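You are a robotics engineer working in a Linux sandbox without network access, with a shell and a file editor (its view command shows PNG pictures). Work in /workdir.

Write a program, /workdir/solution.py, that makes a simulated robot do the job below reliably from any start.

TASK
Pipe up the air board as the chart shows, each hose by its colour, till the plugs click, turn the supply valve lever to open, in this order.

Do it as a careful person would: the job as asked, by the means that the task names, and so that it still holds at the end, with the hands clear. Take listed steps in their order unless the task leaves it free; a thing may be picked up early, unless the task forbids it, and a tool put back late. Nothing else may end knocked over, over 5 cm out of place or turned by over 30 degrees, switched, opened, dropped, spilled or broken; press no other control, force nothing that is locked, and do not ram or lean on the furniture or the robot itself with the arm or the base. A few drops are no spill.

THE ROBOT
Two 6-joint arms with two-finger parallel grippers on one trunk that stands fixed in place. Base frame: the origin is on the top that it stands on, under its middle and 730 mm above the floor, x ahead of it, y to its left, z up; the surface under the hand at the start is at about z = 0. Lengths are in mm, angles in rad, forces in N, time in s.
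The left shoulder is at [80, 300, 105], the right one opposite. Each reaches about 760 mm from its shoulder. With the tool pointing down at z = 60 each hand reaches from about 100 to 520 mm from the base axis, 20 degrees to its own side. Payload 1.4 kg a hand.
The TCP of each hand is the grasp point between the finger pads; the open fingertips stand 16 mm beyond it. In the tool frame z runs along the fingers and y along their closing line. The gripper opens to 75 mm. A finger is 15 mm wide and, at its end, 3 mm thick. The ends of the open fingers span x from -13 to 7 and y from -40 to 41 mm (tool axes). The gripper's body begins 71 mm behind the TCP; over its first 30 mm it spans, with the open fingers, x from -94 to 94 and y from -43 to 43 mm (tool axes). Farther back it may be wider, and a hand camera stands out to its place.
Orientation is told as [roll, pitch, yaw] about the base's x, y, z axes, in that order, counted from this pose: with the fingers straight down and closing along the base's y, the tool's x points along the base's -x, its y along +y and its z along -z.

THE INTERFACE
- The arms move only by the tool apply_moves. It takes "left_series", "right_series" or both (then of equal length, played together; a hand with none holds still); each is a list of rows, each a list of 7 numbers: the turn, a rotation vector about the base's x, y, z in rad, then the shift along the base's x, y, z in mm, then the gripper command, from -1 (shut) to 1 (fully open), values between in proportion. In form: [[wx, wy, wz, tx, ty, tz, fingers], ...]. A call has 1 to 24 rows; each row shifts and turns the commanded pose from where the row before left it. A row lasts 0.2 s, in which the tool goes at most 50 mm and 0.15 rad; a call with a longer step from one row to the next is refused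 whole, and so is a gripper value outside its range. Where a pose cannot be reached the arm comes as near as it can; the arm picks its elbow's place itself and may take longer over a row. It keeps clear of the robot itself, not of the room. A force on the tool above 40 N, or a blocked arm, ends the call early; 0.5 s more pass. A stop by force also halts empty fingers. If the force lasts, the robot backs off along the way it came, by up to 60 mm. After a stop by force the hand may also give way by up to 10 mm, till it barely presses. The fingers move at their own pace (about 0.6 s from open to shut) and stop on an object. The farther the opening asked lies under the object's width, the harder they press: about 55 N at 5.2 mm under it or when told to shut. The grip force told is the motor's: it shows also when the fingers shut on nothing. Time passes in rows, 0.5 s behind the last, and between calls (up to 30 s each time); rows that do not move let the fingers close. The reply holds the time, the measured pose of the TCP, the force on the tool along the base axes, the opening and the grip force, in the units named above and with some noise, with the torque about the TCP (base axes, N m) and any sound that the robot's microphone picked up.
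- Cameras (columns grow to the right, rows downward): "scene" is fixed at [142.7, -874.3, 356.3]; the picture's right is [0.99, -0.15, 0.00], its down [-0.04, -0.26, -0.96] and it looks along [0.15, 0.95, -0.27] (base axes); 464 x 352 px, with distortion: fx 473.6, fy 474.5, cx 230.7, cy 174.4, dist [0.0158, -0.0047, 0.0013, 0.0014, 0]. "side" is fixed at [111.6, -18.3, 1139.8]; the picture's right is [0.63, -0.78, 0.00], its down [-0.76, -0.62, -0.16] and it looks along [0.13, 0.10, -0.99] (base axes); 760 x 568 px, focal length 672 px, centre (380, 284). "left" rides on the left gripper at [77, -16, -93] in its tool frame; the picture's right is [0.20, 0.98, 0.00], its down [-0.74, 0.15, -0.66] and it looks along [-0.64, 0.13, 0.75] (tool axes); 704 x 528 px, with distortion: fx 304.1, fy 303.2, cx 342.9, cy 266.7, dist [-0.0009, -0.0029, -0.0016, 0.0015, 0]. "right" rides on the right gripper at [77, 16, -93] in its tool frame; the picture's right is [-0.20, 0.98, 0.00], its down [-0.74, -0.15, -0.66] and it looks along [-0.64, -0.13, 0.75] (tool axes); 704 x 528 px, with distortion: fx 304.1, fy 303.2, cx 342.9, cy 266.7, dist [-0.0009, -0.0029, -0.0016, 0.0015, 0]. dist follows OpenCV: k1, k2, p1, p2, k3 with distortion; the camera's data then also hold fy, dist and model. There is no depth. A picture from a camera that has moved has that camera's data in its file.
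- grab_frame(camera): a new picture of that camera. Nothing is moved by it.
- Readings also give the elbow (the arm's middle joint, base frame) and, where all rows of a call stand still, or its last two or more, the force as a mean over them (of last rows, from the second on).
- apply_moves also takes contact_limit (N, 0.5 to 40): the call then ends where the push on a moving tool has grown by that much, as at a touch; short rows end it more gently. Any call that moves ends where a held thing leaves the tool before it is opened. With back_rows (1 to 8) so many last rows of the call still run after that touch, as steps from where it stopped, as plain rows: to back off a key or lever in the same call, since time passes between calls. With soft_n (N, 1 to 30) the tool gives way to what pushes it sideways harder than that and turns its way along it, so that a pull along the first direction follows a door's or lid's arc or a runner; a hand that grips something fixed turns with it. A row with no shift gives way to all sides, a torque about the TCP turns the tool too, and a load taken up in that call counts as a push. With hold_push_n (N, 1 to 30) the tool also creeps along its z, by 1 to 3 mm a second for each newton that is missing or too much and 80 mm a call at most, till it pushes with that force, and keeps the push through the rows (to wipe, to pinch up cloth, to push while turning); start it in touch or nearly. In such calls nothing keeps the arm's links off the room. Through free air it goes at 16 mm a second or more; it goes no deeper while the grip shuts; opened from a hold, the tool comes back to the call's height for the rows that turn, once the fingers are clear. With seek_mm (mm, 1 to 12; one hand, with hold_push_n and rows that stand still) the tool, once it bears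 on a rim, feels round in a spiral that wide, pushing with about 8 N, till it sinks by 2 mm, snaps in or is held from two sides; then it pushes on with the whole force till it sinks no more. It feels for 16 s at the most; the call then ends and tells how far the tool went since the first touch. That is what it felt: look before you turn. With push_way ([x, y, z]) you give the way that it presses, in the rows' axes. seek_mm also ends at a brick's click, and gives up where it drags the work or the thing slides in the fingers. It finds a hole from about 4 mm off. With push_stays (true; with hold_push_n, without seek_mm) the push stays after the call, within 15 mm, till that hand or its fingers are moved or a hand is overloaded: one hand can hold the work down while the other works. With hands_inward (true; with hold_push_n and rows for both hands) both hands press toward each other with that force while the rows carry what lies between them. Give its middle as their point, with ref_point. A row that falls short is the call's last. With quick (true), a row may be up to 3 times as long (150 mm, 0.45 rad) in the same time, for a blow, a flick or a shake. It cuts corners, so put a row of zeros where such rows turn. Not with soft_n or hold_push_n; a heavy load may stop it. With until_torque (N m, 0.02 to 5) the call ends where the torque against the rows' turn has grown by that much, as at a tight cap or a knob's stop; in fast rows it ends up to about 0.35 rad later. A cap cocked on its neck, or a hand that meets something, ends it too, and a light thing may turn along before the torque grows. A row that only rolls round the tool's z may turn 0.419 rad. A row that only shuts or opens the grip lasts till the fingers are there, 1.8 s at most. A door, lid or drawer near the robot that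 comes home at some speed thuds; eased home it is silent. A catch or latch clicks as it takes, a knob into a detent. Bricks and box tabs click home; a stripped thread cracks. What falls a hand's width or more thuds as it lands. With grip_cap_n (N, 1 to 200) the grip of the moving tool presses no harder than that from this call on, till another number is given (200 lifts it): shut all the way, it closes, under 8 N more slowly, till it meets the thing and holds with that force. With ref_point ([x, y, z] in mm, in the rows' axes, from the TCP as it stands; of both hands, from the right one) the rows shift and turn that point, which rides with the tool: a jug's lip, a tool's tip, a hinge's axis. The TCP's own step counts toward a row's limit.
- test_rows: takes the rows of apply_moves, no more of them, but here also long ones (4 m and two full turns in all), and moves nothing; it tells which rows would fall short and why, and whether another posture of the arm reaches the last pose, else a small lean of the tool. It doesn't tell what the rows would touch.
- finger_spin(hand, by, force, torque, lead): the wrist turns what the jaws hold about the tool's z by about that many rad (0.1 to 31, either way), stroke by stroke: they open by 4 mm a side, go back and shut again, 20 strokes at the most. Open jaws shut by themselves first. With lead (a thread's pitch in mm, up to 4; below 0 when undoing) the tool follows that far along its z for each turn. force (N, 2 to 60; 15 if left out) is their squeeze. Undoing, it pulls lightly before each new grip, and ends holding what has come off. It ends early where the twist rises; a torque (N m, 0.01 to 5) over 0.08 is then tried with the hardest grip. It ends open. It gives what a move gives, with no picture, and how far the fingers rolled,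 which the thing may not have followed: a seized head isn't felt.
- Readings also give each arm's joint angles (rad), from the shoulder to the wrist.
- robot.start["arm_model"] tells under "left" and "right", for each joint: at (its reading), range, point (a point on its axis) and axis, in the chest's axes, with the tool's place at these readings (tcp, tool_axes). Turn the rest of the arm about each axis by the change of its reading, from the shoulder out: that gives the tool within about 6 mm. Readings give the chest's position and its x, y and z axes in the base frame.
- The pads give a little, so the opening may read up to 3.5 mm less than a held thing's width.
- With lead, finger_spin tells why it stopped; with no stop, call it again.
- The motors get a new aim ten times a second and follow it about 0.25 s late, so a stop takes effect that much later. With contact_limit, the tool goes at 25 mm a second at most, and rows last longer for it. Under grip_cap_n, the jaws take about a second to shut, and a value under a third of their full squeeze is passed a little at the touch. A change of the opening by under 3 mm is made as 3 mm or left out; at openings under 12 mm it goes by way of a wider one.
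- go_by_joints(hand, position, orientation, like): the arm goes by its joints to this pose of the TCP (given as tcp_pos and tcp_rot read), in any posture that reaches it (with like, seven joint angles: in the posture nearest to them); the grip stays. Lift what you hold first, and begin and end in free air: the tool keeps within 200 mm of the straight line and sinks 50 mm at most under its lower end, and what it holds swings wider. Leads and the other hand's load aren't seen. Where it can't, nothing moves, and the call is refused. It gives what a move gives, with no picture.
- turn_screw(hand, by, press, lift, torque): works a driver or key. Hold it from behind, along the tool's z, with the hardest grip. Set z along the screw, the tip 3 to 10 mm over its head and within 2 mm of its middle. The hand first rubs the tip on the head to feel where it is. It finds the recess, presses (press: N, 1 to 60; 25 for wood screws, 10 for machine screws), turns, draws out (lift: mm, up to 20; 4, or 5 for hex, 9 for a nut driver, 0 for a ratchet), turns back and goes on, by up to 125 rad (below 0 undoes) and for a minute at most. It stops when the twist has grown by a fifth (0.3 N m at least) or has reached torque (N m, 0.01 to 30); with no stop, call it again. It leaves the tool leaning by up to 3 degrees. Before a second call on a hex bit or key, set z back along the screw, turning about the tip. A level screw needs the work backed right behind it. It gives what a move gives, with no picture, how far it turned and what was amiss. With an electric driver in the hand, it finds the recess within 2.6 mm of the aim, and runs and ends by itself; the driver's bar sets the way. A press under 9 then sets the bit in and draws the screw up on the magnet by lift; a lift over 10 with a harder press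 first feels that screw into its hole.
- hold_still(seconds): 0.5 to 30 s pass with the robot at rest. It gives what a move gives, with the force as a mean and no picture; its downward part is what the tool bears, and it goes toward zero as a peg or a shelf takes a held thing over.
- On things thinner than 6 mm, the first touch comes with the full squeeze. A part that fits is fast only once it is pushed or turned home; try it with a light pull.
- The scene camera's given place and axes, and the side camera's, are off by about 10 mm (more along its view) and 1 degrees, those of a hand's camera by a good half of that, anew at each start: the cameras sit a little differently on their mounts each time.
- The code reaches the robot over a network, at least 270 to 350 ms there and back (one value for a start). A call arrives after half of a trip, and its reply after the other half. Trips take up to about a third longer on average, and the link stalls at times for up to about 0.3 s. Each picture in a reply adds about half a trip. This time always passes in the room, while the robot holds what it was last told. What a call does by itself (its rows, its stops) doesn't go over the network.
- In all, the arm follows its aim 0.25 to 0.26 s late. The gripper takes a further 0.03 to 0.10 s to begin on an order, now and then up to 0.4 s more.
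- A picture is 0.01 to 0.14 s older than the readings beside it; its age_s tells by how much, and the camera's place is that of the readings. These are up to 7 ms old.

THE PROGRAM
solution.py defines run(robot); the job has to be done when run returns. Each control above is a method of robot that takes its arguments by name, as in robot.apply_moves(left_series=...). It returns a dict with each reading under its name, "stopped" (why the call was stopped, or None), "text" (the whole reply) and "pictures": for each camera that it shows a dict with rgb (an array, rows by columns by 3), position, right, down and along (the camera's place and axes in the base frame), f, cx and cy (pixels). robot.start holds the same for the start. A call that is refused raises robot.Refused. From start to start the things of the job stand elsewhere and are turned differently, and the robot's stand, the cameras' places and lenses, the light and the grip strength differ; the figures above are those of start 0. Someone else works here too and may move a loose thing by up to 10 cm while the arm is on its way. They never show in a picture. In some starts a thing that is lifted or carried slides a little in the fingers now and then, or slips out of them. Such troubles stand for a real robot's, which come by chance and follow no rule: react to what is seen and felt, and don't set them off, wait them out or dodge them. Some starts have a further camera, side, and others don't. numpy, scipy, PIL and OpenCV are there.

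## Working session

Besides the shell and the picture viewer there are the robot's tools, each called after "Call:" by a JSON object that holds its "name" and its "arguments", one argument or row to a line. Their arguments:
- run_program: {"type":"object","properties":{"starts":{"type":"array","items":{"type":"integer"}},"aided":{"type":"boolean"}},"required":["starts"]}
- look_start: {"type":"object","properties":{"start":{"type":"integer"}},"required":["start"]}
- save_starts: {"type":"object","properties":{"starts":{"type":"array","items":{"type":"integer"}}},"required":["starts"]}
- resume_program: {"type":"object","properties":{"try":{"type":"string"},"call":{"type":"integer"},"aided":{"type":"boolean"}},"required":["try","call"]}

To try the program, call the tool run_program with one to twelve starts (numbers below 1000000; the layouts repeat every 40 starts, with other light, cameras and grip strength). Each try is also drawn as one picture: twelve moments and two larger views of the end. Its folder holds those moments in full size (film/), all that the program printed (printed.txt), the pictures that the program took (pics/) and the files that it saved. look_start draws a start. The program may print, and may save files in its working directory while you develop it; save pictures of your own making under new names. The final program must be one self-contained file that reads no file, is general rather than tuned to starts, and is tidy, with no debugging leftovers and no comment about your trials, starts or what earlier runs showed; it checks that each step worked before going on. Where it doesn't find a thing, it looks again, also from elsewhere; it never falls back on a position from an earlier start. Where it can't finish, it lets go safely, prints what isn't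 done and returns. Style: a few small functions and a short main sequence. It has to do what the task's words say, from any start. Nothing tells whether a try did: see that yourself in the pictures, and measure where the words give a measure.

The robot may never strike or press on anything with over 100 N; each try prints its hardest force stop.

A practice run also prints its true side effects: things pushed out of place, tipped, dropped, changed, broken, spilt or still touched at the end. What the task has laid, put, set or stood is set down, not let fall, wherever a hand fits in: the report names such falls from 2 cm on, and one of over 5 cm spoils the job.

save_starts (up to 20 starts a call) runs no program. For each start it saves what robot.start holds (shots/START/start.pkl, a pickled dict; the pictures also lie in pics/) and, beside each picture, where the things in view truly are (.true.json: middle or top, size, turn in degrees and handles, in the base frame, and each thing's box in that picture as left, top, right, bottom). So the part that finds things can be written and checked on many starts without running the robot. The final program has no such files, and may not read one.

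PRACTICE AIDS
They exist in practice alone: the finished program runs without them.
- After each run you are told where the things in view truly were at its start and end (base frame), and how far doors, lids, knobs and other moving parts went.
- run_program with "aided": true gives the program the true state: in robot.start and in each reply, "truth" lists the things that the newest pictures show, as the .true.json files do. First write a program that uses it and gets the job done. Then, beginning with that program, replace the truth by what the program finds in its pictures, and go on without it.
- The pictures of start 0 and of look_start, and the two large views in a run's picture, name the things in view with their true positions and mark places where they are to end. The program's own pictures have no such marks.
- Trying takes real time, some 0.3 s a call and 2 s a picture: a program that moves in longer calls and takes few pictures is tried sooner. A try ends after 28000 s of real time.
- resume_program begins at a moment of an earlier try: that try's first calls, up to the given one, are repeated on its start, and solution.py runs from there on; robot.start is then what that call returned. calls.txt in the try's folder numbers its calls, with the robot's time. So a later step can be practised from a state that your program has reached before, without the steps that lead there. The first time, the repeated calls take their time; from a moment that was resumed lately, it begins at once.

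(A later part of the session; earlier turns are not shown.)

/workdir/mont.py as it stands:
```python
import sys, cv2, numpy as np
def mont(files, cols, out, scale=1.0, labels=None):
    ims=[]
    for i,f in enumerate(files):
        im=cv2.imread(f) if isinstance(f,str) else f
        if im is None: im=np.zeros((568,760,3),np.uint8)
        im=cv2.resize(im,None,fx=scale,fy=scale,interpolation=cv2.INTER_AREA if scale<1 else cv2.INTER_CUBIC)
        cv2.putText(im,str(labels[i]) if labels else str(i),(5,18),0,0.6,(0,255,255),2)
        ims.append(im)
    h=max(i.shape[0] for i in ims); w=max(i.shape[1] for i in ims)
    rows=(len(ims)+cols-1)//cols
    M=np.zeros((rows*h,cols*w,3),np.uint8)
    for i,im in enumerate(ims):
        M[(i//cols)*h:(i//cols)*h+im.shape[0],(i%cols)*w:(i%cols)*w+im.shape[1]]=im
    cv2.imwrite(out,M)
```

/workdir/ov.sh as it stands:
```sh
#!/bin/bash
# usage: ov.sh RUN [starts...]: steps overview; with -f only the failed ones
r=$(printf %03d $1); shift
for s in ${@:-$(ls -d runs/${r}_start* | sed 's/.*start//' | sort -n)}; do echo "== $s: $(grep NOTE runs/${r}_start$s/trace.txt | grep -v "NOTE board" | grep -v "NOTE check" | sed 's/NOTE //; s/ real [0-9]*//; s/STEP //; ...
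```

Call:
{"name": "run_program", "arguments": {
  "starts": [25,26,27,28,29,30,31,32,33,34,35,36],
  "aided": true
}}

```text
start 25: the program ran to its end; ended at 1234 s after 699 calls; force stops 0; side effects: none; picture: runs/028_start25/film.png
truly, at the start (base frame, mm): yellow air hose middle [281.0, 291.0, 4.0]; yellow hose plug middle [387.0, 331.0, 7.0], turned -95.0 degrees; yellow hose plug middle [377.0, 232.0, 7.0], turned -95.0 degrees; white air hose middle [160.0, 140.0, 5.0]; white hose plug middle [274.0, 145.0, 7.0], turned -113.0 degrees; white hose plug middle [231.0, 53.0, 7.0], turned -114.0 degrees; green air hose middle [244.0, 36.0, 4.0]; green hose plug middle [322.0, 70.0, 7.0], turned -77.0 degrees; green hose plug middle [344.0, -28.0, 7.0], turned -78.0 degrees; blue air hose middle [197.0, -152.0, 4.0]; blue hose plug middle [263.0, -61.0, 7.0], turned -62.0 degrees; blue hose plug middle [309.0, -149.0, 7.0], turned -62.0 degrees; red air hose middle [178.0, -300.0, 4.0]; red hose plug middle [252.0, -215.0, 7.0], turned -67.0 degrees; red hose plug middle [290.0, -307.0, 7.0], turned -67.0 degrees; supply valve lever middle [516.0, 83.0, 81.0], turned to 0.0 degrees (shut 0.0, open 90.0)
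truly, at the end (base frame, mm): yellow air hose middle [322.0, 177.0, 34.0]; yellow hose plug middle [419.0, 250.0, 45.0], turned -90.0 degrees; yellow hose plug middle [419.0, 105.0, 45.0], turned -90.0 degrees; white air hose middle [319.0, 339.0, 34.0]; white hose plug middle [419.0, 380.0, 45.0], turned -90.0 degrees; white hose plug middle [419.0, 300.0, 45.0], turned -90.0 degrees; green air hose middle [338.0, -176.0, 31.0]; green hose plug middle [419.0, -90.0, 45.0], turned -89.0 degrees; green hose plug middle [419.0, -295.0, 45.0], turned -91.0 degrees; blue air hose middle [322.0, 83.0, 32.0]; blue hose plug middle [419.0, 155.0, 45.0], turned -89.0 degrees; blue hose plug middle [419.0, 10.0, 45.0], turned -90.0 degrees; red air hose middle [321.0, -108.0, 34.0]; red hose plug middle [419.0, -40.0, 45.0], turned -89.0 degrees; red hose plug middle [419.0, -175.0, 45.0], turned -91.0 degrees; supply valve lever middle [469.0, 130.0, 81.0], turned to 90.0 degrees (shut 0.0, open 90.0)
truly, parts that move: supply valve lever turns from 0 (shut) to 90 (open) degrees: 0 at the start, 0 to 90 on the way, 90 at the end
All hoses are plugged in and the supply valve is open.

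start 26: the program ran to its end; ended at 1655 s after 1000 calls; force stops 0; side effects: none; picture: runs/028_start26/film.png
truly, at the start (base frame, mm): yellow air hose middle [188.0, 305.0, 4.0]; yellow hose plug middle [300.0, 312.0, 7.0], turned -113.0 degrees; yellow hose plug middle [261.0, 219.0, 7.0], turned -113.0 degrees; white air hose middle [220.0, 39.0, 4.0]; white hose plug middle [276.0, 135.0, 7.0], turned -56.0 degrees; white hose plug middle [323.0, 68.0, 7.0], turned -47.0 degrees; green air hose middle [264.0, 59.0, 10.0]; green hose plug middle [369.0, 98.0, 7.0], turned -95.0 degrees; green hose plug middle [362.0, 8.0, 7.0], turned -91.0 degrees; blue air hose middle [276.0, -119.0, 6.0]; blue hose plug middle [349.0, -44.0, 7.0], turned -70.0 degrees; blue hose plug middle [373.0, -90.0, 7.0], turned -47.0 degrees; red air hose middle [280.0, -188.0, 6.0]; red hose plug middle [383.0, -195.0, 7.0], turned -120.0 degrees; red hose plug middle [366.0, -244.0, 7.0], turned -97.0 degrees; supply valve lever middle [516.0, 83.0, 81.0], turned to 0.0 degrees (shut 0.0, open 90.0)
truly, at the end (base frame, mm): yellow air hose middle [322.0, 178.0, 34.0]; yellow hose plug middle [419.0, 250.0, 45.0], turned -90.0 degrees; yellow hose plug middle [419.0, 105.0, 45.0], turned -90.0 degrees; white air hose middle [319.0, 338.0, 35.0]; white hose plug middle [419.0, 380.0, 45.0], turned -90.0 degrees; white hose plug middle [419.0, 300.0, 45.0], turned -90.0 degrees; green air hose middle [329.0, -193.0, 36.0]; green hose plug middle [419.0, -90.0, 45.0], turned -89.0 degrees; green hose plug middle [419.0, -295.0, 45.0], turned -90.0 degrees; blue air hose middle [321.0, 82.0, 40.0]; blue hose plug middle [419.0, 10.0, 45.0],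 turned 90.0 degrees; blue hose plug middle [419.0, 155.0, 45.0], turned 90.0 degrees; red air hose middle [321.0, -108.0, 33.0]; red hose plug middle [419.0, -40.0, 45.0], turned -89.0 degrees; red hose plug middle [419.0, -175.0, 45.0], turned -90.0 degrees; supply valve lever middle [469.0, 130.0, 81.0], turned to 90.0 degrees (shut 0.0, open 90.0)
truly, parts that move: supply valve lever turns from 0 (shut) to 90 (open) degrees: 0 at the start, 0 to 90 on the way, 90 at the end
All hoses are plugged in and the supply valve is open.

start 27: the program ran to its end; ended at 1187 s after 744 calls; force stops 0; side effects: none; picture: runs/028_start27/film.png
truly, at the start (base frame, mm): yellow air hose middle [177.0, 384.0, 5.0]; yellow hose plug middle [291.0, 398.0, 7.0], turned -108.0 degrees; yellow hose plug middle [254.0, 302.0, 7.0], turned -110.0 degrees; white air hose middle [242.0, 283.0, 4.0]; white hose plug middle [354.0, 297.0, 7.0], turned -110.0 degrees; white hose plug middle [321.0, 202.0, 7.0], turned -109.0 degrees; green air hose middle [252.0, 86.0, 4.0]; green hose plug middle [364.0, 76.0, 7.0], turned -121.0 degrees; green hose plug middle [312.0, -9.0, 7.0], turned -121.0 degrees; blue air hose middle [250.0, -117.0, 6.0]; blue hose plug middle [352.0, -83.0, 7.0], turned -100.0 degrees; blue hose plug middle [349.0, -174.0, 7.0], turned -95.0 degrees; red air hose middle [259.0, -182.0, 4.0]; red hose plug middle [364.0, -144.0, 7.0], turned -97.0 degrees; red hose plug middle [354.0, -243.0, 7.0], turned -97.0 degrees; supply valve lever middle [516.0, 83.0, 81.0], turned to 0.0 degrees (shut 0.0, open 90.0)
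truly, at the end (base frame, mm): yellow air hose middle [321.0, 177.0, 36.0]; yellow hose plug middle [418.0, 250.0, 45.0], turned -90.0 degrees; yellow hose plug middle [419.0, 105.0, 45.0], turned -91.0 degrees; white air hose middle [319.0, 340.0, 35.0]; white hose plug middle [419.0, 380.0, 45.0], turned -90.0 degrees; white hose plug middle [419.0, 300.0, 45.0], turned -90.0 degrees; green air hose middle [329.0, -192.0, 36.0]; green hose plug middle [419.0, -90.0, 45.0], turned -89.0 degrees; green hose plug middle [419.0, -295.0, 45.0], turned -91.0 degrees; blue air hose middle [321.0, 82.0, 34.0]; blue hose plug middle [419.0, 155.0, 45.0], turned -90.0 degrees; blue hose plug middle [419.0, 10.0, 45.0], turned -91.0 degrees; red air hose middle [320.0, -106.0, 32.0]; red hose plug middle [419.0, -40.0, 45.0], turned -90.0 degrees; red hose plug middle [418.0, -175.0, 45.0], turned -90.0 degrees; supply valve lever middle [469.0, 130.0, 81.0], turned to 90.0 degrees (shut 0.0, open 90.0)
truly, parts that move: supply valve lever turns from 0 (shut) to 90 (open) degrees: 0 at the start, 0 to 90 on the way, 90 at the end
All hoses are plugged in and the supply valve is open.

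start 28: the program ran to its end; ended at 892 s after 538 calls; force stops 0; side effects: none; picture: runs/028_start28/film.png
truly, at the start (base frame, mm): yellow air hose middle [200.0, 385.0, 4.0]; yellow hose plug middle [304.0, 428.0, 7.0], turned -94.0 degrees; yellow hose plug middle [298.0, 328.0, 7.0], turned -94.0 degrees; white air hose middle [166.0, 62.0, 8.0]; white hose plug middle [262.0, 131.0, 7.0], turned -81.0 degrees; white hose plug middle [270.0, 1.0, 7.0], turned -95.0 degrees; green air hose middle [250.0, 133.0, 4.0]; green hose plug middle [341.0, 200.0, 7.0], turned -80.0 degrees; green hose plug middle [359.0, 101.0, 7.0], turned -80.0 degrees; blue air hose middle [256.0, 18.0, 4.0]; blue hose plug middle [369.0, 9.0, 7.0], turned -120.0 degrees; blue hose plug middle [317.0, -76.0, 7.0], turned -120.0 degrees; red air hose middle [180.0, -212.0, 4.0]; red hose plug middle [291.0, -232.0, 7.0], turned -127.0 degrees; red hose plug middle [232.0, -312.0, 7.0], turned -126.0 degrees; supply valve lever middle [516.0, 83.0, 81.0], turned to 0.0 degrees (shut 0.0, open 90.0)
truly, at the end (base frame, mm): yellow air hose middle [322.0, 178.0, 33.0]; yellow hose plug middle [419.0, 250.0, 45.0], turned -90.0 degrees; yellow hose plug middle [419.0, 105.0, 45.0], turned -91.0 degrees; white air hose middle [319.0, 339.0, 36.0]; white hose plug middle [419.0, 380.0, 45.0], turned -90.0 degrees; white hose plug middle [419.0, 300.0, 45.0], turned -90.0 degrees; green air hose middle [329.0, -192.0, 36.0]; green hose plug middle [419.0, -90.0, 45.0], turned -90.0 degrees; green hose plug middle [419.0, -295.0, 45.0], turned -90.0 degrees; blue air hose middle [321.0, 82.0, 36.0]; blue hose plug middle [418.0, 155.0, 45.0], turned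 -90.0 degrees; blue hose plug middle [419.0, 10.0, 45.0], turned -90.0 degrees; red air hose middle [321.0, -108.0, 32.0]; red hose plug middle [419.0, -40.0, 45.0], turned -90.0 degrees; red hose plug middle [419.0, -175.0, 45.0], turned -90.0 degrees; supply valve lever middle [469.0, 130.0, 81.0], turned to 90.0 degrees (shut 0.0, open 90.0)
truly, parts that move: supply valve lever turns from 0 (shut) to 90 (open) degrees: 0 at the start, 0 to 90 on the way, 90 at the end
All hoses are plugged in and the supply valve is open.

start 29: the program ran to its end; ended at 1645 s after 1030 calls; force stops 1, the hardest at 40 N; side effects: none; picture: runs/028_start29/film.png
truly, at the start (base frame, mm): yellow air hose middle [241.0, 375.0, 4.0]; yellow hose plug middle [336.0, 436.0, 7.0], turned -84.0 degrees; yellow hose plug middle [347.0, 337.0, 7.0], turned -84.0 degrees; white air hose middle [152.0, 130.0, 4.0]; white hose plug middle [272.0, 196.0, 7.0], turned -85.0 degrees; white hose plug middle [207.0, 4.0, 8.0], turned -133.0 degrees; green air hose middle [295.0, 85.0, 4.0]; green hose plug middle [394.0, 139.0, 7.0], turned -87.0 degrees; green hose plug middle [399.0, 39.0, 7.0], turned -89.0 degrees; blue air hose middle [260.0, -43.0, 4.0]; blue hose plug middle [368.0, -9.0, 7.0], turned -99.0 degrees; blue hose plug middle [351.0, -108.0, 7.0], turned -99.0 degrees; red air hose middle [236.0, -284.0, 4.0]; red hose plug middle [308.0, -198.0, 7.0], turned -66.0 degrees; red hose plug middle [349.0, -289.0, 7.0], turned -66.0 degrees; supply valve lever middle [516.0, 83.0, 81.0], turned to 0.0 degrees (shut 0.0, open 90.0)
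truly, at the end (base frame, mm): yellow air hose middle [322.0, 178.0, 34.0]; yellow hose plug middle [419.0, 250.0, 45.0], turned -90.0 degrees; yellow hose plug middle [419.0, 105.0, 45.0], turned -90.0 degrees; white air hose middle [319.0, 340.0, 35.0]; white hose plug middle [419.0, 380.0, 45.0], turned -90.0 degrees; white hose plug middle [419.0, 300.0, 45.0], turned -90.0 degrees; green air hose middle [264.0, -319.0, 23.0]; green hose plug middle [167.0, -410.0, 7.0], turned -18.0 degrees; green hose plug middle [418.0, -295.0, 45.0], turned -89.0 degrees; blue air hose middle [322.0, 83.0, 35.0]; blue hose plug middle [419.0, 155.0, 45.0], turned -90.0 degrees; red air hose middle [321.0, -107.0, 33.0]; red hose plug middle [419.0, -175.0, 45.0], turned -90.0 degrees; supply valve lever middle [516.0, 83.0, 81.0], turned to 0.0 degrees (shut 0.0, open 90.0)
truly, parts that move: supply valve lever turns from 0 (shut) to 90 (open) degrees: 0 at the start, 0 to 0 on the way, 0 at the end
Not done: not all hoses could be plugged in. Ports left open: ['B', 'DOWN']; the supply valve isn't open.

start 30: the program ran to its end; ended at 818 s after 508 calls; force stops 0; side effects: none; picture: runs/028_start30/film.png
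truly, at the start (base frame, mm): yellow air hose middle [283.0, 408.0, 4.0]; yellow hose plug middle [375.0, 475.0, 7.0], turned -80.0 degrees; yellow hose plug middle [392.0, 376.0, 7.0], turned -80.0 degrees; white air hose middle [261.0, 196.0, 4.0]; white hose plug middle [338.0, 278.0, 7.0], turned -70.0 degrees; white hose plug middle [373.0, 184.0, 7.0], turned -70.0 degrees; green air hose middle [251.0, 38.0, 4.0]; green hose plug middle [322.0, 125.0, 7.0], turned -66.0 degrees; green hose plug middle [364.0, 34.0, 7.0], turned -65.0 degrees; blue air hose middle [163.0, -8.0, 5.0]; blue hose plug middle [247.0, 68.0, 7.0], turned -75.0 degrees; blue hose plug middle [275.0, -35.0, 7.0], turned -79.0 degrees; red air hose middle [282.0, -227.0, 4.0]; red hose plug middle [388.0, -188.0, 7.0], turned -97.0 degrees; red hose plug middle [376.0, -288.0, 7.0], turned -96.0 degrees; supply valve lever middle [516.0, 83.0, 81.0], turned to 0.0 degrees (shut 0.0, open 90.0)
truly, at the end (base frame, mm): yellow air hose middle [322.0, 178.0, 33.0]; yellow hose plug middle [419.0, 250.0, 45.0], turned -90.0 degrees; yellow hose plug middle [419.0, 105.0, 45.0], turned -90.0 degrees; white air hose middle [319.0, 340.0, 35.0]; white hose plug middle [419.0, 380.0, 45.0], turned -90.0 degrees; white hose plug middle [419.0, 300.0, 45.0], turned -90.0 degrees; green air hose middle [329.0, -192.0, 36.0]; green hose plug middle [419.0, -90.0, 45.0], turned -89.0 degrees; green hose plug middle [419.0, -295.0, 45.0], turned -91.0 degrees; blue air hose middle [322.0, 83.0, 35.0]; blue hose plug middle [419.0, 155.0, 45.0], turned -90.0 degrees; blue hose plug middle [419.0, 10.0, 45.0], turned -90.0 degrees; red air hose middle [321.0, -108.0, 32.0]; red hose plug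 middle [419.0, -40.0, 45.0], turned -90.0 degrees; red hose plug middle [419.0, -175.0, 45.0], turned -90.0 degrees; supply valve lever middle [469.0, 130.0, 81.0], turned to 90.0 degrees (shut 0.0, open 90.0)
truly, parts that move: supply valve lever turns from 0 (shut) to 90 (open) degrees: 0 at the start, 0 to 90 on the way, 90 at the end
All hoses are plugged in and the supply valve is open.

start 31: the program ran to its end; ended at 1214 s after 785 calls; force stops 0; side effects: none; picture: runs/028_start31/film.png
truly, at the start (base frame, mm): yellow air hose middle [178.0, 204.0, 4.0]; yellow hose plug middle [290.0, 197.0, 7.0], turned -120.0 degrees; yellow hose plug middle [241.0, 110.0, 7.0], turned -120.0 degrees; white air hose middle [167.0, 30.0, 4.0]; white hose plug middle [280.0, 32.0, 7.0], turned -115.0 degrees; white hose plug middle [237.0, -59.0, 7.0], turned -115.0 degrees; green air hose middle [289.0, -20.0, 12.0]; green hose plug middle [379.0, 45.0, 7.0], turned -80.0 degrees; green hose plug middle [396.0, -53.0, 7.0], turned -80.0 degrees; blue air hose middle [270.0, -272.0, 4.0]; blue hose plug middle [343.0, -186.0, 7.0], turned -67.0 degrees; blue hose plug middle [382.0, -279.0, 7.0], turned -67.0 degrees; red air hose middle [271.0, -413.0, 4.0]; red hose plug middle [345.0, -328.0, 7.0], turned -68.0 degrees; red hose plug middle [383.0, -421.0, 7.0], turned -68.0 degrees; supply valve lever middle [516.0, -17.0, 81.0], turned to 0.0 degrees (shut 0.0, open 90.0)
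truly, at the end (base frame, mm): yellow air hose middle [321.0, 77.0, 36.0]; yellow hose plug middle [419.0, 150.0, 45.0], turned -90.0 degrees; yellow hose plug middle [419.0, 5.0, 45.0], turned -91.0 degrees; white air hose middle [319.0, 240.0, 36.0]; white hose plug middle [419.0, 280.0, 45.0], turned -90.0 degrees; white hose plug middle [419.0, 200.0, 45.0], turned -90.0 degrees; green air hose middle [329.0, -291.0, 39.0]; green hose plug middle [419.0, -190.0, 45.0], turned -89.0 degrees; green hose plug middle [419.0, -395.0, 45.0], turned -91.0 degrees; blue air hose middle [322.0, -18.0, 34.0]; blue hose plug middle [419.0, 55.0, 45.0], turned -90.0 degrees; blue hose plug middle [419.0, -90.0, 45.0], turned -90.0 degrees; red air hose middle [320.0, -206.0, 41.0]; red hose plug middle [419.0, -275.0, 45.0], turned 90.0 degrees; red hose plug middle [419.0, -140.0, 45.0], turned 90.0 degrees; supply valve lever middle [469.0, 30.0, 81.0], turned to 90.0 degrees (shut 0.0, open 90.0)
truly, parts that move: supply valve lever turns from 0 (shut) to 90 (open) degrees: 0 at the start, 0 to 90 on the way, 90 at the end
All hoses are plugged in and the supply valve is open.

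start 32: the program ran to its end; ended at 852 s after 538 calls; force stops 0; side effects: none; picture: runs/028_start32/film.png
truly, at the start (base frame, mm): yellow air hose middle [167.0, 214.0, 4.0]; yellow hose plug middle [245.0, 295.0, 7.0], turned -70.0 degrees; yellow hose plug middle [279.0, 201.0, 7.0], turned -70.0 degrees; white air hose middle [237.0, 82.0, 4.0]; white hose plug middle [313.0, 160.0, 7.0], turned -72.0 degrees; white hose plug middle [349.0, 77.0, 7.0], turned -67.0 degrees; green air hose middle [221.0, 66.0, 6.0]; green hose plug middle [346.0, 94.0, 7.0], turned -101.0 degrees; green hose plug middle [276.0, -44.0, 7.0], turned -126.0 degrees; blue air hose middle [237.0, -140.0, 4.0]; blue hose plug middle [312.0, -58.0, 7.0], turned -70.0 degrees; blue hose plug middle [349.0, -145.0, 7.0], turned -67.0 degrees; red air hose middle [196.0, -202.0, 7.0]; red hose plug middle [301.0, -235.0, 7.0], turned -134.0 degrees; red hose plug middle [242.0, -302.0, 7.0], turned -129.0 degrees; supply valve lever middle [516.0, 83.0, 81.0], turned to 0.0 degrees (shut 0.0, open 90.0)
truly, at the end (base frame, mm): yellow air hose middle [322.0, 177.0, 35.0]; yellow hose plug middle [419.0, 250.0, 45.0], turned -91.0 degrees; yellow hose plug middle [419.0, 105.0, 45.0], turned -90.0 degrees; white air hose middle [319.0, 339.0, 34.0]; white hose plug middle [419.0, 380.0, 45.0], turned -90.0 degrees; white hose plug middle [419.0, 300.0, 45.0], turned -90.0 degrees; green air hose middle [329.0, -192.0, 34.0]; green hose plug middle [419.0, -90.0, 45.0], turned -90.0 degrees; green hose plug middle [419.0, -295.0, 45.0], turned -91.0 degrees; blue air hose middle [322.0, 83.0, 32.0]; blue hose plug middle [419.0, 155.0, 45.0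], turned -90.0 degrees; blue hose plug middle [419.0, 10.0, 45.0], turned -90.0 degrees; red air hose middle [321.0, -107.0, 35.0]; red hose plug middle [419.0, -40.0, 45.0], turned -90.0 degrees; red hose plug middle [419.0, -175.0, 45.0], turned -90.0 degrees; supply valve lever middle [469.0, 130.0, 81.0], turned to 90.0 degrees (shut 0.0, open 90.0)
truly, parts that move: supply valve lever turns from 0 (shut) to 90 (open) degrees: 0 at the start, 0 to 90 on the way, 90 at the end
All hoses are plugged in and the supply valve is open.

start 33: the program ran to its end; ended at 969 s after 600 calls; force stops 0; side effects: none; picture: runs/028_start33/film.png
truly, at the start (base frame, mm): yellow air hose middle [246.0, 427.0, 4.0]; yellow hose plug middle [359.0, 432.0, 7.0], turned -114.0 degrees; yellow hose plug middle [318.0, 341.0, 7.0], turned -114.0 degrees; white air hose middle [252.0, 267.0, 4.0]; white hose plug middle [364.0, 270.0, 7.0], turned -115.0 degrees; white hose plug middle [322.0, 179.0, 7.0], turned -115.0 degrees; green air hose middle [238.0, -28.0, 6.0]; green hose plug middle [353.0, -5.0, 7.0], turned -105.0 degrees; green hose plug middle [312.0, -120.0, 7.0], turned -116.0 degrees; blue air hose middle [279.0, -133.0, 4.0]; blue hose plug middle [357.0, -49.0, 7.0], turned -70.0 degrees; blue hose plug middle [394.0, -156.0, 7.0], turned -75.0 degrees; red air hose middle [212.0, -249.0, 4.0]; red hose plug middle [323.0, -234.0, 7.0], turned -108.0 degrees; red hose plug middle [292.0, -329.0, 7.0], turned -108.0 degrees; supply valve lever middle [516.0, 83.0, 81.0], turned to 0.0 degrees (shut 0.0, open 90.0)
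truly, at the end (base frame, mm): yellow air hose middle [322.0, 178.0, 33.0]; yellow hose plug middle [419.0, 250.0, 45.0], turned -90.0 degrees; yellow hose plug middle [419.0, 105.0, 45.0], turned -90.0 degrees; white air hose middle [319.0, 340.0, 35.0]; white hose plug middle [419.0, 380.0, 45.0], turned -90.0 degrees; white hose plug middle [419.0, 300.0, 45.0], turned -90.0 degrees; green air hose middle [329.0, -193.0, 34.0]; green hose plug middle [419.0, -90.0, 45.0], turned -89.0 degrees; green hose plug middle [419.0, -295.0, 45.0], turned -91.0 degrees; blue air hose middle [322.0, 83.0, 35.0]; blue hose plug middle [419.0, 155.0, 45.0], turned -90.0 degrees; blue hose plug middle [419.0, 10.0, 45.0], turned -90.0 degrees; red air hose middle [321.0, -107.0, 35.0]; red hose plug middle [419.0, -40.0, 45.0], turned -90.0 degrees; red hose plug middle [419.0, -175.0, 45.0], turned -91.0 degrees; supply valve lever middle [469.0, 130.0, 81.0], turned to 90.0 degrees (shut 0.0, open 90.0)
truly, parts that move: supply valve lever turns from 0 (shut) to 90 (open) degrees: 0 at the start, 0 to 90 on the way, 90 at the end
All hoses are plugged in and the supply valve is open.

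start 34: the program ran to its end; ended at 864 s after 559 calls; force stops 0; side effects: none; picture: runs/028_start34/film.png
truly, at the start (base frame, mm): yellow air hose middle [187.0, 296.0, 4.0]; yellow hose plug middle [246.0, 391.0, 7.0], turned -58.0 degrees; yellow hose plug middle [299.0, 307.0, 7.0], turned -59.0 degrees; white air hose middle [223.0, 202.0, 8.0]; white hose plug middle [341.0, 226.0, 7.0], turned -103.0 degrees; white hose plug middle [291.0, 104.0, 7.0], turned -120.0 degrees; green air hose middle [282.0, 109.0, 4.0]; green hose plug middle [379.0, 168.0, 7.0], turned -85.0 degrees; green hose plug middle [387.0, 68.0, 7.0], turned -85.0 degrees; blue air hose middle [279.0, -97.0, 4.0]; blue hose plug middle [367.0, -27.0, 7.0], turned -78.0 degrees; blue hose plug middle [388.0, -125.0, 7.0], turned -78.0 degrees; red air hose middle [188.0, -224.0, 4.0]; red hose plug middle [300.0, -238.0, 7.0], turned -123.0 degrees; red hose plug middle [246.0, -321.0, 7.0], turned -123.0 degrees; supply valve lever middle [516.0, 83.0, 81.0], turned to 0.0 degrees (shut 0.0, open 90.0)
truly, at the end (base frame, mm): yellow air hose middle [322.0, 178.0, 33.0]; yellow hose plug middle [419.0, 250.0, 45.0], turned -89.0 degrees; yellow hose plug middle [419.0, 105.0, 45.0], turned -90.0 degrees; white air hose middle [319.0, 341.0, 34.0]; white hose plug middle [419.0, 380.0, 45.0], turned -90.0 degrees; white hose plug middle [419.0, 300.0, 45.0], turned -90.0 degrees; green air hose middle [329.0, -193.0, 34.0]; green hose plug middle [418.0, -90.0, 45.0], turned -89.0 degrees; green hose plug middle [419.0, -295.0, 45.0], turned -91.0 degrees; blue air hose middle [322.0, 82.0, 35.0]; blue hose plug middle [419.0, 155.0, 45.0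], turned -90.0 degrees; blue hose plug middle [419.0, 10.0, 45.0], turned -90.0 degrees; red air hose middle [321.0, -108.0, 35.0]; red hose plug middle [419.0, -40.0, 45.0], turned -89.0 degrees; red hose plug middle [419.0, -175.0, 45.0], turned -90.0 degrees; supply valve lever middle [469.0, 130.0, 81.0], turned to 90.0 degrees (shut 0.0, open 90.0)
truly, parts that move: supply valve lever turns from 0 (shut) to 90 (open) degrees: 0 at the start, 0 to 90 on the way, 90 at the end
All hoses are plugged in and the supply valve is open.

start 35: the program ran to its end; ended at 1025 s after 666 calls; force stops 0; side effects: none; picture: runs/028_start35/film.png
truly, at the start (base frame, mm): yellow air hose middle [255.0, 326.0, 4.0]; yellow hose plug middle [365.0, 356.0, 7.0], turned -102.0 degrees; yellow hose plug middle [341.0, 252.0, 7.0], turned -103.0 degrees; white air hose middle [223.0, 233.0, 6.0]; white hose plug middle [291.0, 331.0, 7.0], turned -60.0 degrees; white hose plug middle [339.0, 215.0, 7.0], turned -72.0 degrees; green air hose middle [225.0, 96.0, 4.0]; green hose plug middle [310.0, 171.0, 7.0], turned -75.0 degrees; green hose plug middle [336.0, 74.0, 7.0], turned -75.0 degrees; blue air hose middle [290.0, -72.0, 4.0]; blue hose plug middle [391.0, -21.0, 7.0], turned -89.0 degrees; blue hose plug middle [392.0, -121.0, 7.0], turned -89.0 degrees; red air hose middle [243.0, -236.0, 4.0]; red hose plug middle [348.0, -196.0, 7.0], turned -96.0 degrees; red hose plug middle [339.0, -295.0, 7.0], turned -96.0 degrees; supply valve lever middle [516.0, 133.0, 81.0], turned to 0.0 degrees (shut 0.0, open 90.0)
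truly, at the end (base frame, mm): yellow air hose middle [322.0, 227.0, 34.0]; yellow hose plug middle [419.0, 300.0, 45.0], turned -91.0 degrees; yellow hose plug middle [419.0, 155.0, 45.0], turned -90.0 degrees; white air hose middle [318.0, 391.0, 32.0]; white hose plug middle [419.0, 430.0, 45.0], turned -90.0 degrees; white hose plug middle [418.0, 350.0, 45.0], turned -89.0 degrees; green air hose middle [329.0, -142.0, 33.0]; green hose plug middle [419.0, -40.0, 45.0], turned -89.0 degrees; green hose plug middle [419.0, -245.0, 45.0], turned -91.0 degrees; blue air hose middle [322.0, 133.0, 32.0]; blue hose plug middle [419.0, 205.0, 45.0], turned -90.0 degrees; blue hose plug middle [419.0, 60.0, 45.0], turned -90.0 degrees; red air hose middle [321.0, -58.0, 34.0]; red hose plug middle [419.0, 10.0, 45.0], turned -90.0 degrees; red hose plug middle [419.0, -125.0, 45.0], turned -90.0 degrees; supply valve lever middle [469.0, 180.0, 81.0], turned to 90.0 degrees (shut 0.0, open 90.0)
truly, parts that move: supply valve lever turns from 0 (shut) to 90 (open) degrees: 0 at the start, 0 to 90 on the way, 90 at the end
All hoses are plugged in and the supply valve is open.

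start 36: the program ran to its end; ended at 839 s after 513 calls; force stops 0; side effects: none; picture: runs/028_start36/film.png
truly, at the start (base frame, mm): yellow air hose middle [200.0, 377.0, 4.0]; yellow hose plug middle [283.0, 453.0, 7.0], turned -74.0 degrees; yellow hose plug middle [311.0, 357.0, 7.0], turned -74.0 degrees; white air hose middle [269.0, 243.0, 4.0]; white hose plug middle [371.0, 292.0, 7.0], turned -91.0 degrees; white hose plug middle [369.0, 192.0, 7.0], turned -91.0 degrees; green air hose middle [231.0, 41.0, 4.0]; green hose plug middle [284.0, 141.0, 7.0], turned -55.0 degrees; green hose plug middle [342.0, 59.0, 7.0], turned -54.0 degrees; blue air hose middle [233.0, -115.0, 4.0]; blue hose plug middle [286.0, -15.0, 7.0], turned -54.0 degrees; blue hose plug middle [344.0, -96.0, 7.0], turned -54.0 degrees; red air hose middle [199.0, -237.0, 4.0]; red hose plug middle [284.0, -163.0, 7.0], turned -75.0 degrees; red hose plug middle [309.0, -259.0, 7.0], turned -75.0 degrees; supply valve lever middle [516.0, 133.0, 81.0], turned to 0.0 degrees (shut 0.0, open 90.0)
truly, at the end (base frame, mm): yellow air hose middle [322.0, 228.0, 33.0]; yellow hose plug middle [419.0, 300.0, 45.0], turned -89.0 degrees; yellow hose plug middle [419.0, 155.0, 45.0], turned -90.0 degrees; white air hose middle [319.0, 390.0, 34.0]; white hose plug middle [419.0, 430.0, 45.0], turned -90.0 degrees; white hose plug middle [419.0, 350.0, 45.0], turned -90.0 degrees; green air hose middle [329.0, -143.0, 34.0]; green hose plug middle [419.0, -40.0, 45.0], turned -89.0 degrees; green hose plug middle [419.0, -245.0, 45.0], turned -91.0 degrees; blue air hose middle [322.0, 133.0, 35.0]; blue hose plug middle [419.0, 205.0, 45.0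], turned -90.0 degrees; blue hose plug middle [419.0, 60.0, 45.0], turned -90.0 degrees; red air hose middle [321.0, -59.0, 34.0]; red hose plug middle [419.0, 10.0, 45.0], turned -90.0 degrees; red hose plug middle [419.0, -125.0, 45.0], turned -90.0 degrees; supply valve lever middle [469.0, 180.0, 81.0], turned to 90.0 degrees (shut 0.0, open 90.0)
truly, parts that move: supply valve lever turns from 0 (shut) to 90 (open) degrees: 0 at the start, 0 to 90 on the way, 90 at the end
All hoses are plugged in and the supply valve is open.
```

```bash
cd /workdir && ./ov.sh 28 29 26 && grep -c . runs/028_start29/trace.txt
```

```text
== 29: r A;r UP;g rest [-37 8 6] 3 l -> [-138 -50] ok v63;g B;g DOWN;w N;w OUT;y IN;y T;b S [-62 -138 6] -11 l -> [-120 45] FAIL v169;b S [-62 -138 6] -11 l -> [-120 45] FAIL v176;b rest [-62 -138 6] -11 l at-15 -> [-138 -50] ok v186;b S;b P;no plan;no plan;regrip B [15.4 -220.1 44.9];back B True;g rest [-93 -193 6] 61 r at-140 -> [-60 -350] FAIL v274;g rest [-42 -483 6] -52 r -> [-60 -470] FAIL v288;g rest [-88 -458 7] -85 r at-50 -> [-86 -370] FAIL v301;g B [-88 -453 7] -89 r -> [-100 -285] FAIL v318;g rest [-76 -494 7] -67 r -> [-86 -450] FAIL v335;g rest [-59 -510 5] -46 r at-50 -> [-86 -390] FAIL v349
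== 26: r rest [-47 -324 6] -30 r -> [-164 -230] ok v24;b rest [-63 -215 7] 50 r -> [-164 -50] ok v41;r A;r UP;y IN;y T;w OUT [-107 -64 7] 46 l -> [-80 170] FAIL v128;w OUT [-107 -64 7] 42 l -> [-80 170] FAIL v142;w rest [-107 -64 7] 43 l at-15 -> [-60 210] FAIL v156;w rest [-107 -64 7] 45 l at-15 -> [-60 250] FAIL v170;w rest [-106 -65 6] 39 l at-50 -> [-60 210] ok v184;g rest [-70 -123 6] -1 r -> [-86 -450] ok v201;g B;g DOWN;w OUT [-111 -60 6] 45 l -> [-80 150] FAIL v234;w OUT [-110 -60 7] 45 l -> [-80 150] FAIL v240;w rest [-109 -61 6] 43 l at-50 -> [-60 270] ok v246;b S;b P;w OUT;w N;LEVER left 1.0;LEVER left 90.0
2146
```

View /workdir/runs/028_start29/film.png

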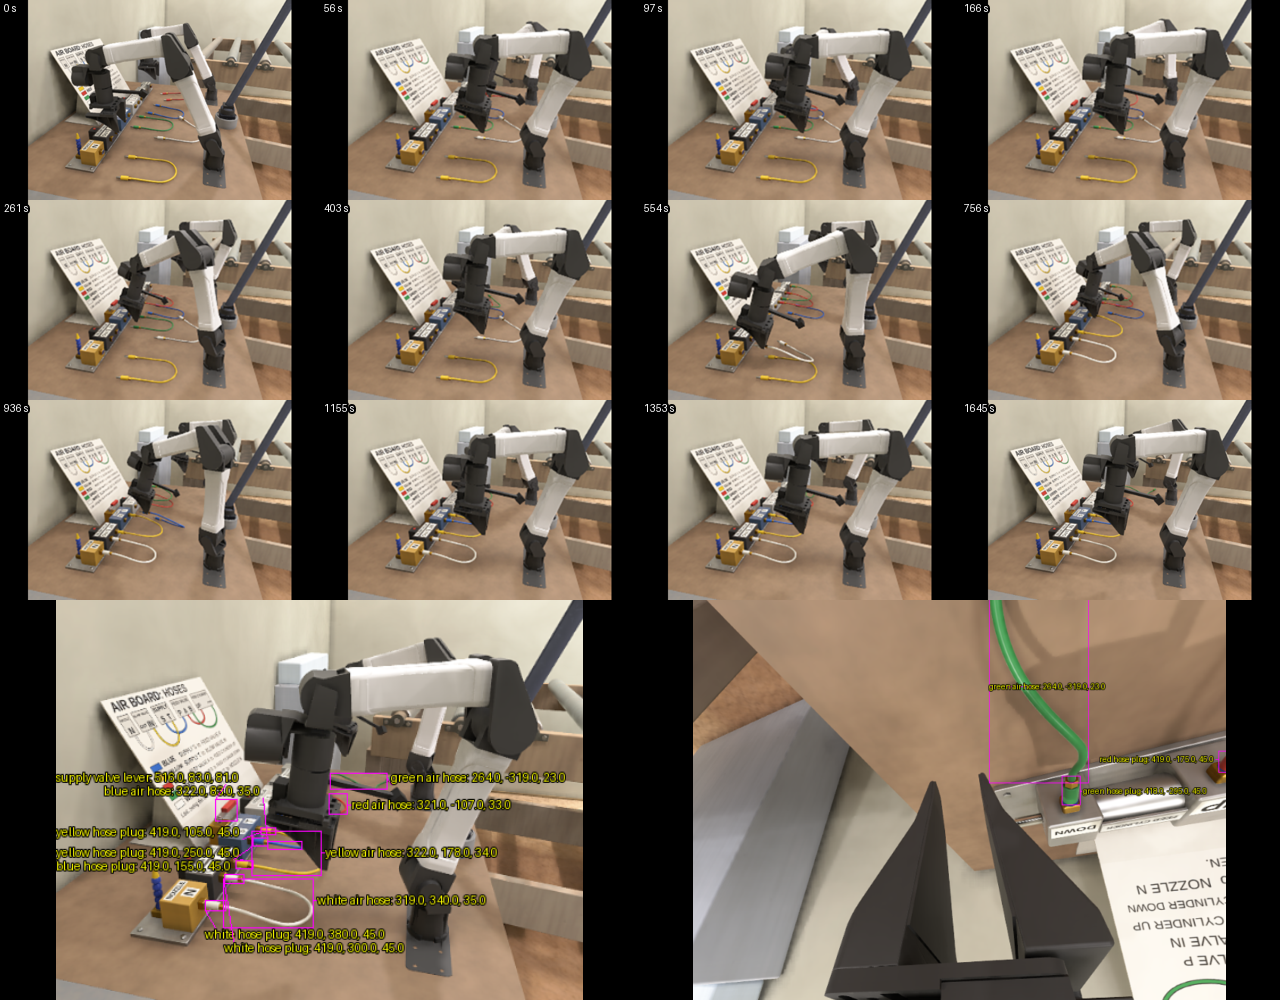

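```bash
cd /workdir && grep -n NOTE runs/028_start29/trace.txt | cut -c1-150 | sed -n 3,60p; cat tr.py | head -30; cat sv.py
```

```text
125:NOTE STEP r A [-122 -329    6] 25 r p-0.30 at-6  -> [ -80 -170] ok t=99 v18 real 189
316:NOTE STEP r UP [ -82 -314    6] -36 r p-0.30 at-6  -> [ -62 -305] ok t=208 v46 real 368
459:NOTE STEP g rest [-37   8   6] 3 l p-0.30 at-6  -> [-138  -50] ok t=299 v63 real 521
621:NOTE STEP g B [-139  -47    6] -14 r p-0.30 at-6  -> [ -80 -260] ok t=407 v85 real 714
728:NOTE STEP g DOWN [-125 -393    7] -59 r p-0.30 at-6  -> [ -62 -425] ok t=469 v102 real 828
887:NOTE STEP w N [-158   66    7] 4 l p-0.30 at-6  -> [-80 250] ok t=576 v125 real 1012
967:NOTE STEP w OUT [-77 106   6] -34 l p-0.30 at-6  -> [-62 170] ok t=632 v137 real 1106
1062:NOTE STEP y IN [-95 306   6] 6 l p-0.30 at-6  -> [-80 120] ok t=700 v149 real 1234
1144:NOTE STEP y T [-79 -20   7] -33 l p-0.30 at-6  -> [-62 -25] ok t=758 v162 real 1338
1185:NOTE STEP b S [ -62 -138    6] -11 l p-0.30 at-6  -> [-120   45] FAIL t=788 v169 real 1380
1226:NOTE STEP b S [ -62 -138    6] -11 l p-0.30 at-6  -> [-120   45] FAIL t=819 v176 real 1425
1304:NOTE STEP b rest [ -62 -138    6] -11 l p-0.30 at-15  -> [-138  -50] ok t=883 v186 real 1538
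1403:NOTE STEP b S [-137  -49    7] -3 l p-0.30 at-6  -> [-80  25] ok t=957 v200 real 1656
1484:NOTE STEP b P [ -79 -115    6] -37 l p-0.30 at-6  -> [ -62 -120] ok t=1014 v214 real 1734
1488:NOTE check N [ 15.8 249.9  44.9] 1.0 real 1737
1492:NOTE check OUT [ 15.7 170.2  45.1] 1.0 real 1739
1496:NOTE check IN [ 15.5 120.2  44.5] 1.0 real 1741
1500:NOTE check S [15.1 25.2 45.0] 0.7 real 1744
1504:NOTE check T [ 15.2 -24.9  44.8] 1.0 real 1746
1508:NOTE check P [  15.6 -120.0   45.0] 0.7 real 1748
1514:NOTE check A [  15.0 -169.7   44.9] 1.0 real 1754
1518:NOTE check B [  15.3 -220.0   44.7] 0.9 real 1758
1522:NOTE check UP [  15.7 -305.2   44.6] 1.0 real 1762
1526:NOTE check DOWN   real 1765
1530:NOTE check DOWN   real 1768
1534:NOTE check DOWN   real 1771
1579:NOTE STEP no plan real 1820
1629:NOTE STEP no plan real 1870
1633:NOTE check B [  15.3 -219.6   44.8] 1.0 real 1874
1645:NOTE regrip B [  15.4 -220.1   44.9] real 1884
1670:NOTE STEP back B True real 1949
1749:NOTE STEP g rest [ -93 -193    6] 61 r p-0.30 at-140  -> [ -60 -350] FAIL t=1267 v274 real 2052
1809:NOTE STEP g rest [ -42 -483    6] -52 r p-0.30 at-6  -> [ -60 -470] FAIL t=1323 v288 real 2167
1872:NOTE STEP g rest [ -88 -458    7] -85 r p-0.30 at-50  -> [ -86 -370] FAIL t=1386 v301 real 2233
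1969:NOTE STEP g B [ -88 -453    7] -89 r p-0.30 at-6  -> [-100 -285] FAIL t=1476 v318 real 2344
2067:NOTE STEP g rest [ -76 -494    7] -67 r p-0.30 at-6  -> [ -86 -450] FAIL t=1563 v335 real 2464
2146:NOTE STEP g rest [ -59 -510    5] -46 r p-0.30 at-50  -> [ -86 -390] FAIL t=1645 v349 real 2575
import sys,re,glob
# usage: tr.py run from_view to_view
run=glob.glob('runs/%s_start%s'%(sys.argv[1].split('_')[0].zfill(3),(sys.argv[1]+'_*').split('_')[1]))[0]; a,b=int(sys.argv[2]),int(sys.argv[3]); n=0; out=[]
for l in open(run+'/trace.txt'):
    l=re.sub(r'\s+',' ',l).strip().replace('[ ','[')
    m=re.match(r'look (\d+)',l)
    if m: n=int(m[1])
    if not a<=n<=b or l.startswith(('seen','test')): continue
    l=l.replace("the arm was blocked; the commanded pose is now the measured","BLOCKED").replace('stopped in row','row').replace(' (right hand):','').replace(' (left hand):','')
    if m:
        mm=re.search(r'miss (\[.*?\]) (\[.*?\])',l)
        big=mm and max(abs(float(x)) for x in mm[2][1:-1].split())>2
        out[-1:]=[(out[-1] if out else '')+f' |v{n}'+(' UNPL' if 'UNPL' in l else '')+(f' miss{mm[2]}' if big else '')]
    elif l.startswith(('held','over','down','near')) and re.match(r'\w+ \d+ ',l):
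        out[-1]+=' '+(re.search(r'yaw.*',l)[0] if l.startswith('held') else l[:4]+' '+re.search(r'\[.*',l)[0])
    elif l.startswith('in hand'): out[-1]+=' '+re.sub(r'\] \[.*?\]',']',l,count=1).replace('in hand','h')
    else: out.append(re.sub(r' w (11.90|28.\d+)','',l).replace('mv ','').replace(' tip ',' ').replace(' rpy ',' '))
print('\n'.join(out))
import sys,glob,dev,cv2,numpy as np
from mont import mont
# usage: sv.py run cols scale crop ids...   crop: f full, t top, c centre, r raw centre, R raw full
run=glob.glob('runs/%s_start%s'%(sys.argv[1].split('_')[0].zfill(3),(sys.argv[1]+'_*').split('_')[1]))[0]; cols=int(sys.argv[2]); sc=float(sys.argv[3]); crop=sys.argv[4]; ims=[]
for i in sys.argv[5:]:
    v=dev.load(run,int(i)); im=dev.draw(v,v.plugs,plugged=v.plugged) if crop not in 'rR' else cv2.resize(v.rgb[:,:,::-1],None,fx=2,fy=2,interpolation=cv2.INTER_CUBIC)
    if crop in 'cr':
        u,w=(v.project(v.tip)*2).astype(int); im=im[max(w-190,0):w+170,u-130:u+130]
    elif crop=='t': im=im[:760]
    ims.append(im)
mont(ims,cols,'v/a.png',sc,sys.argv[5:])
```

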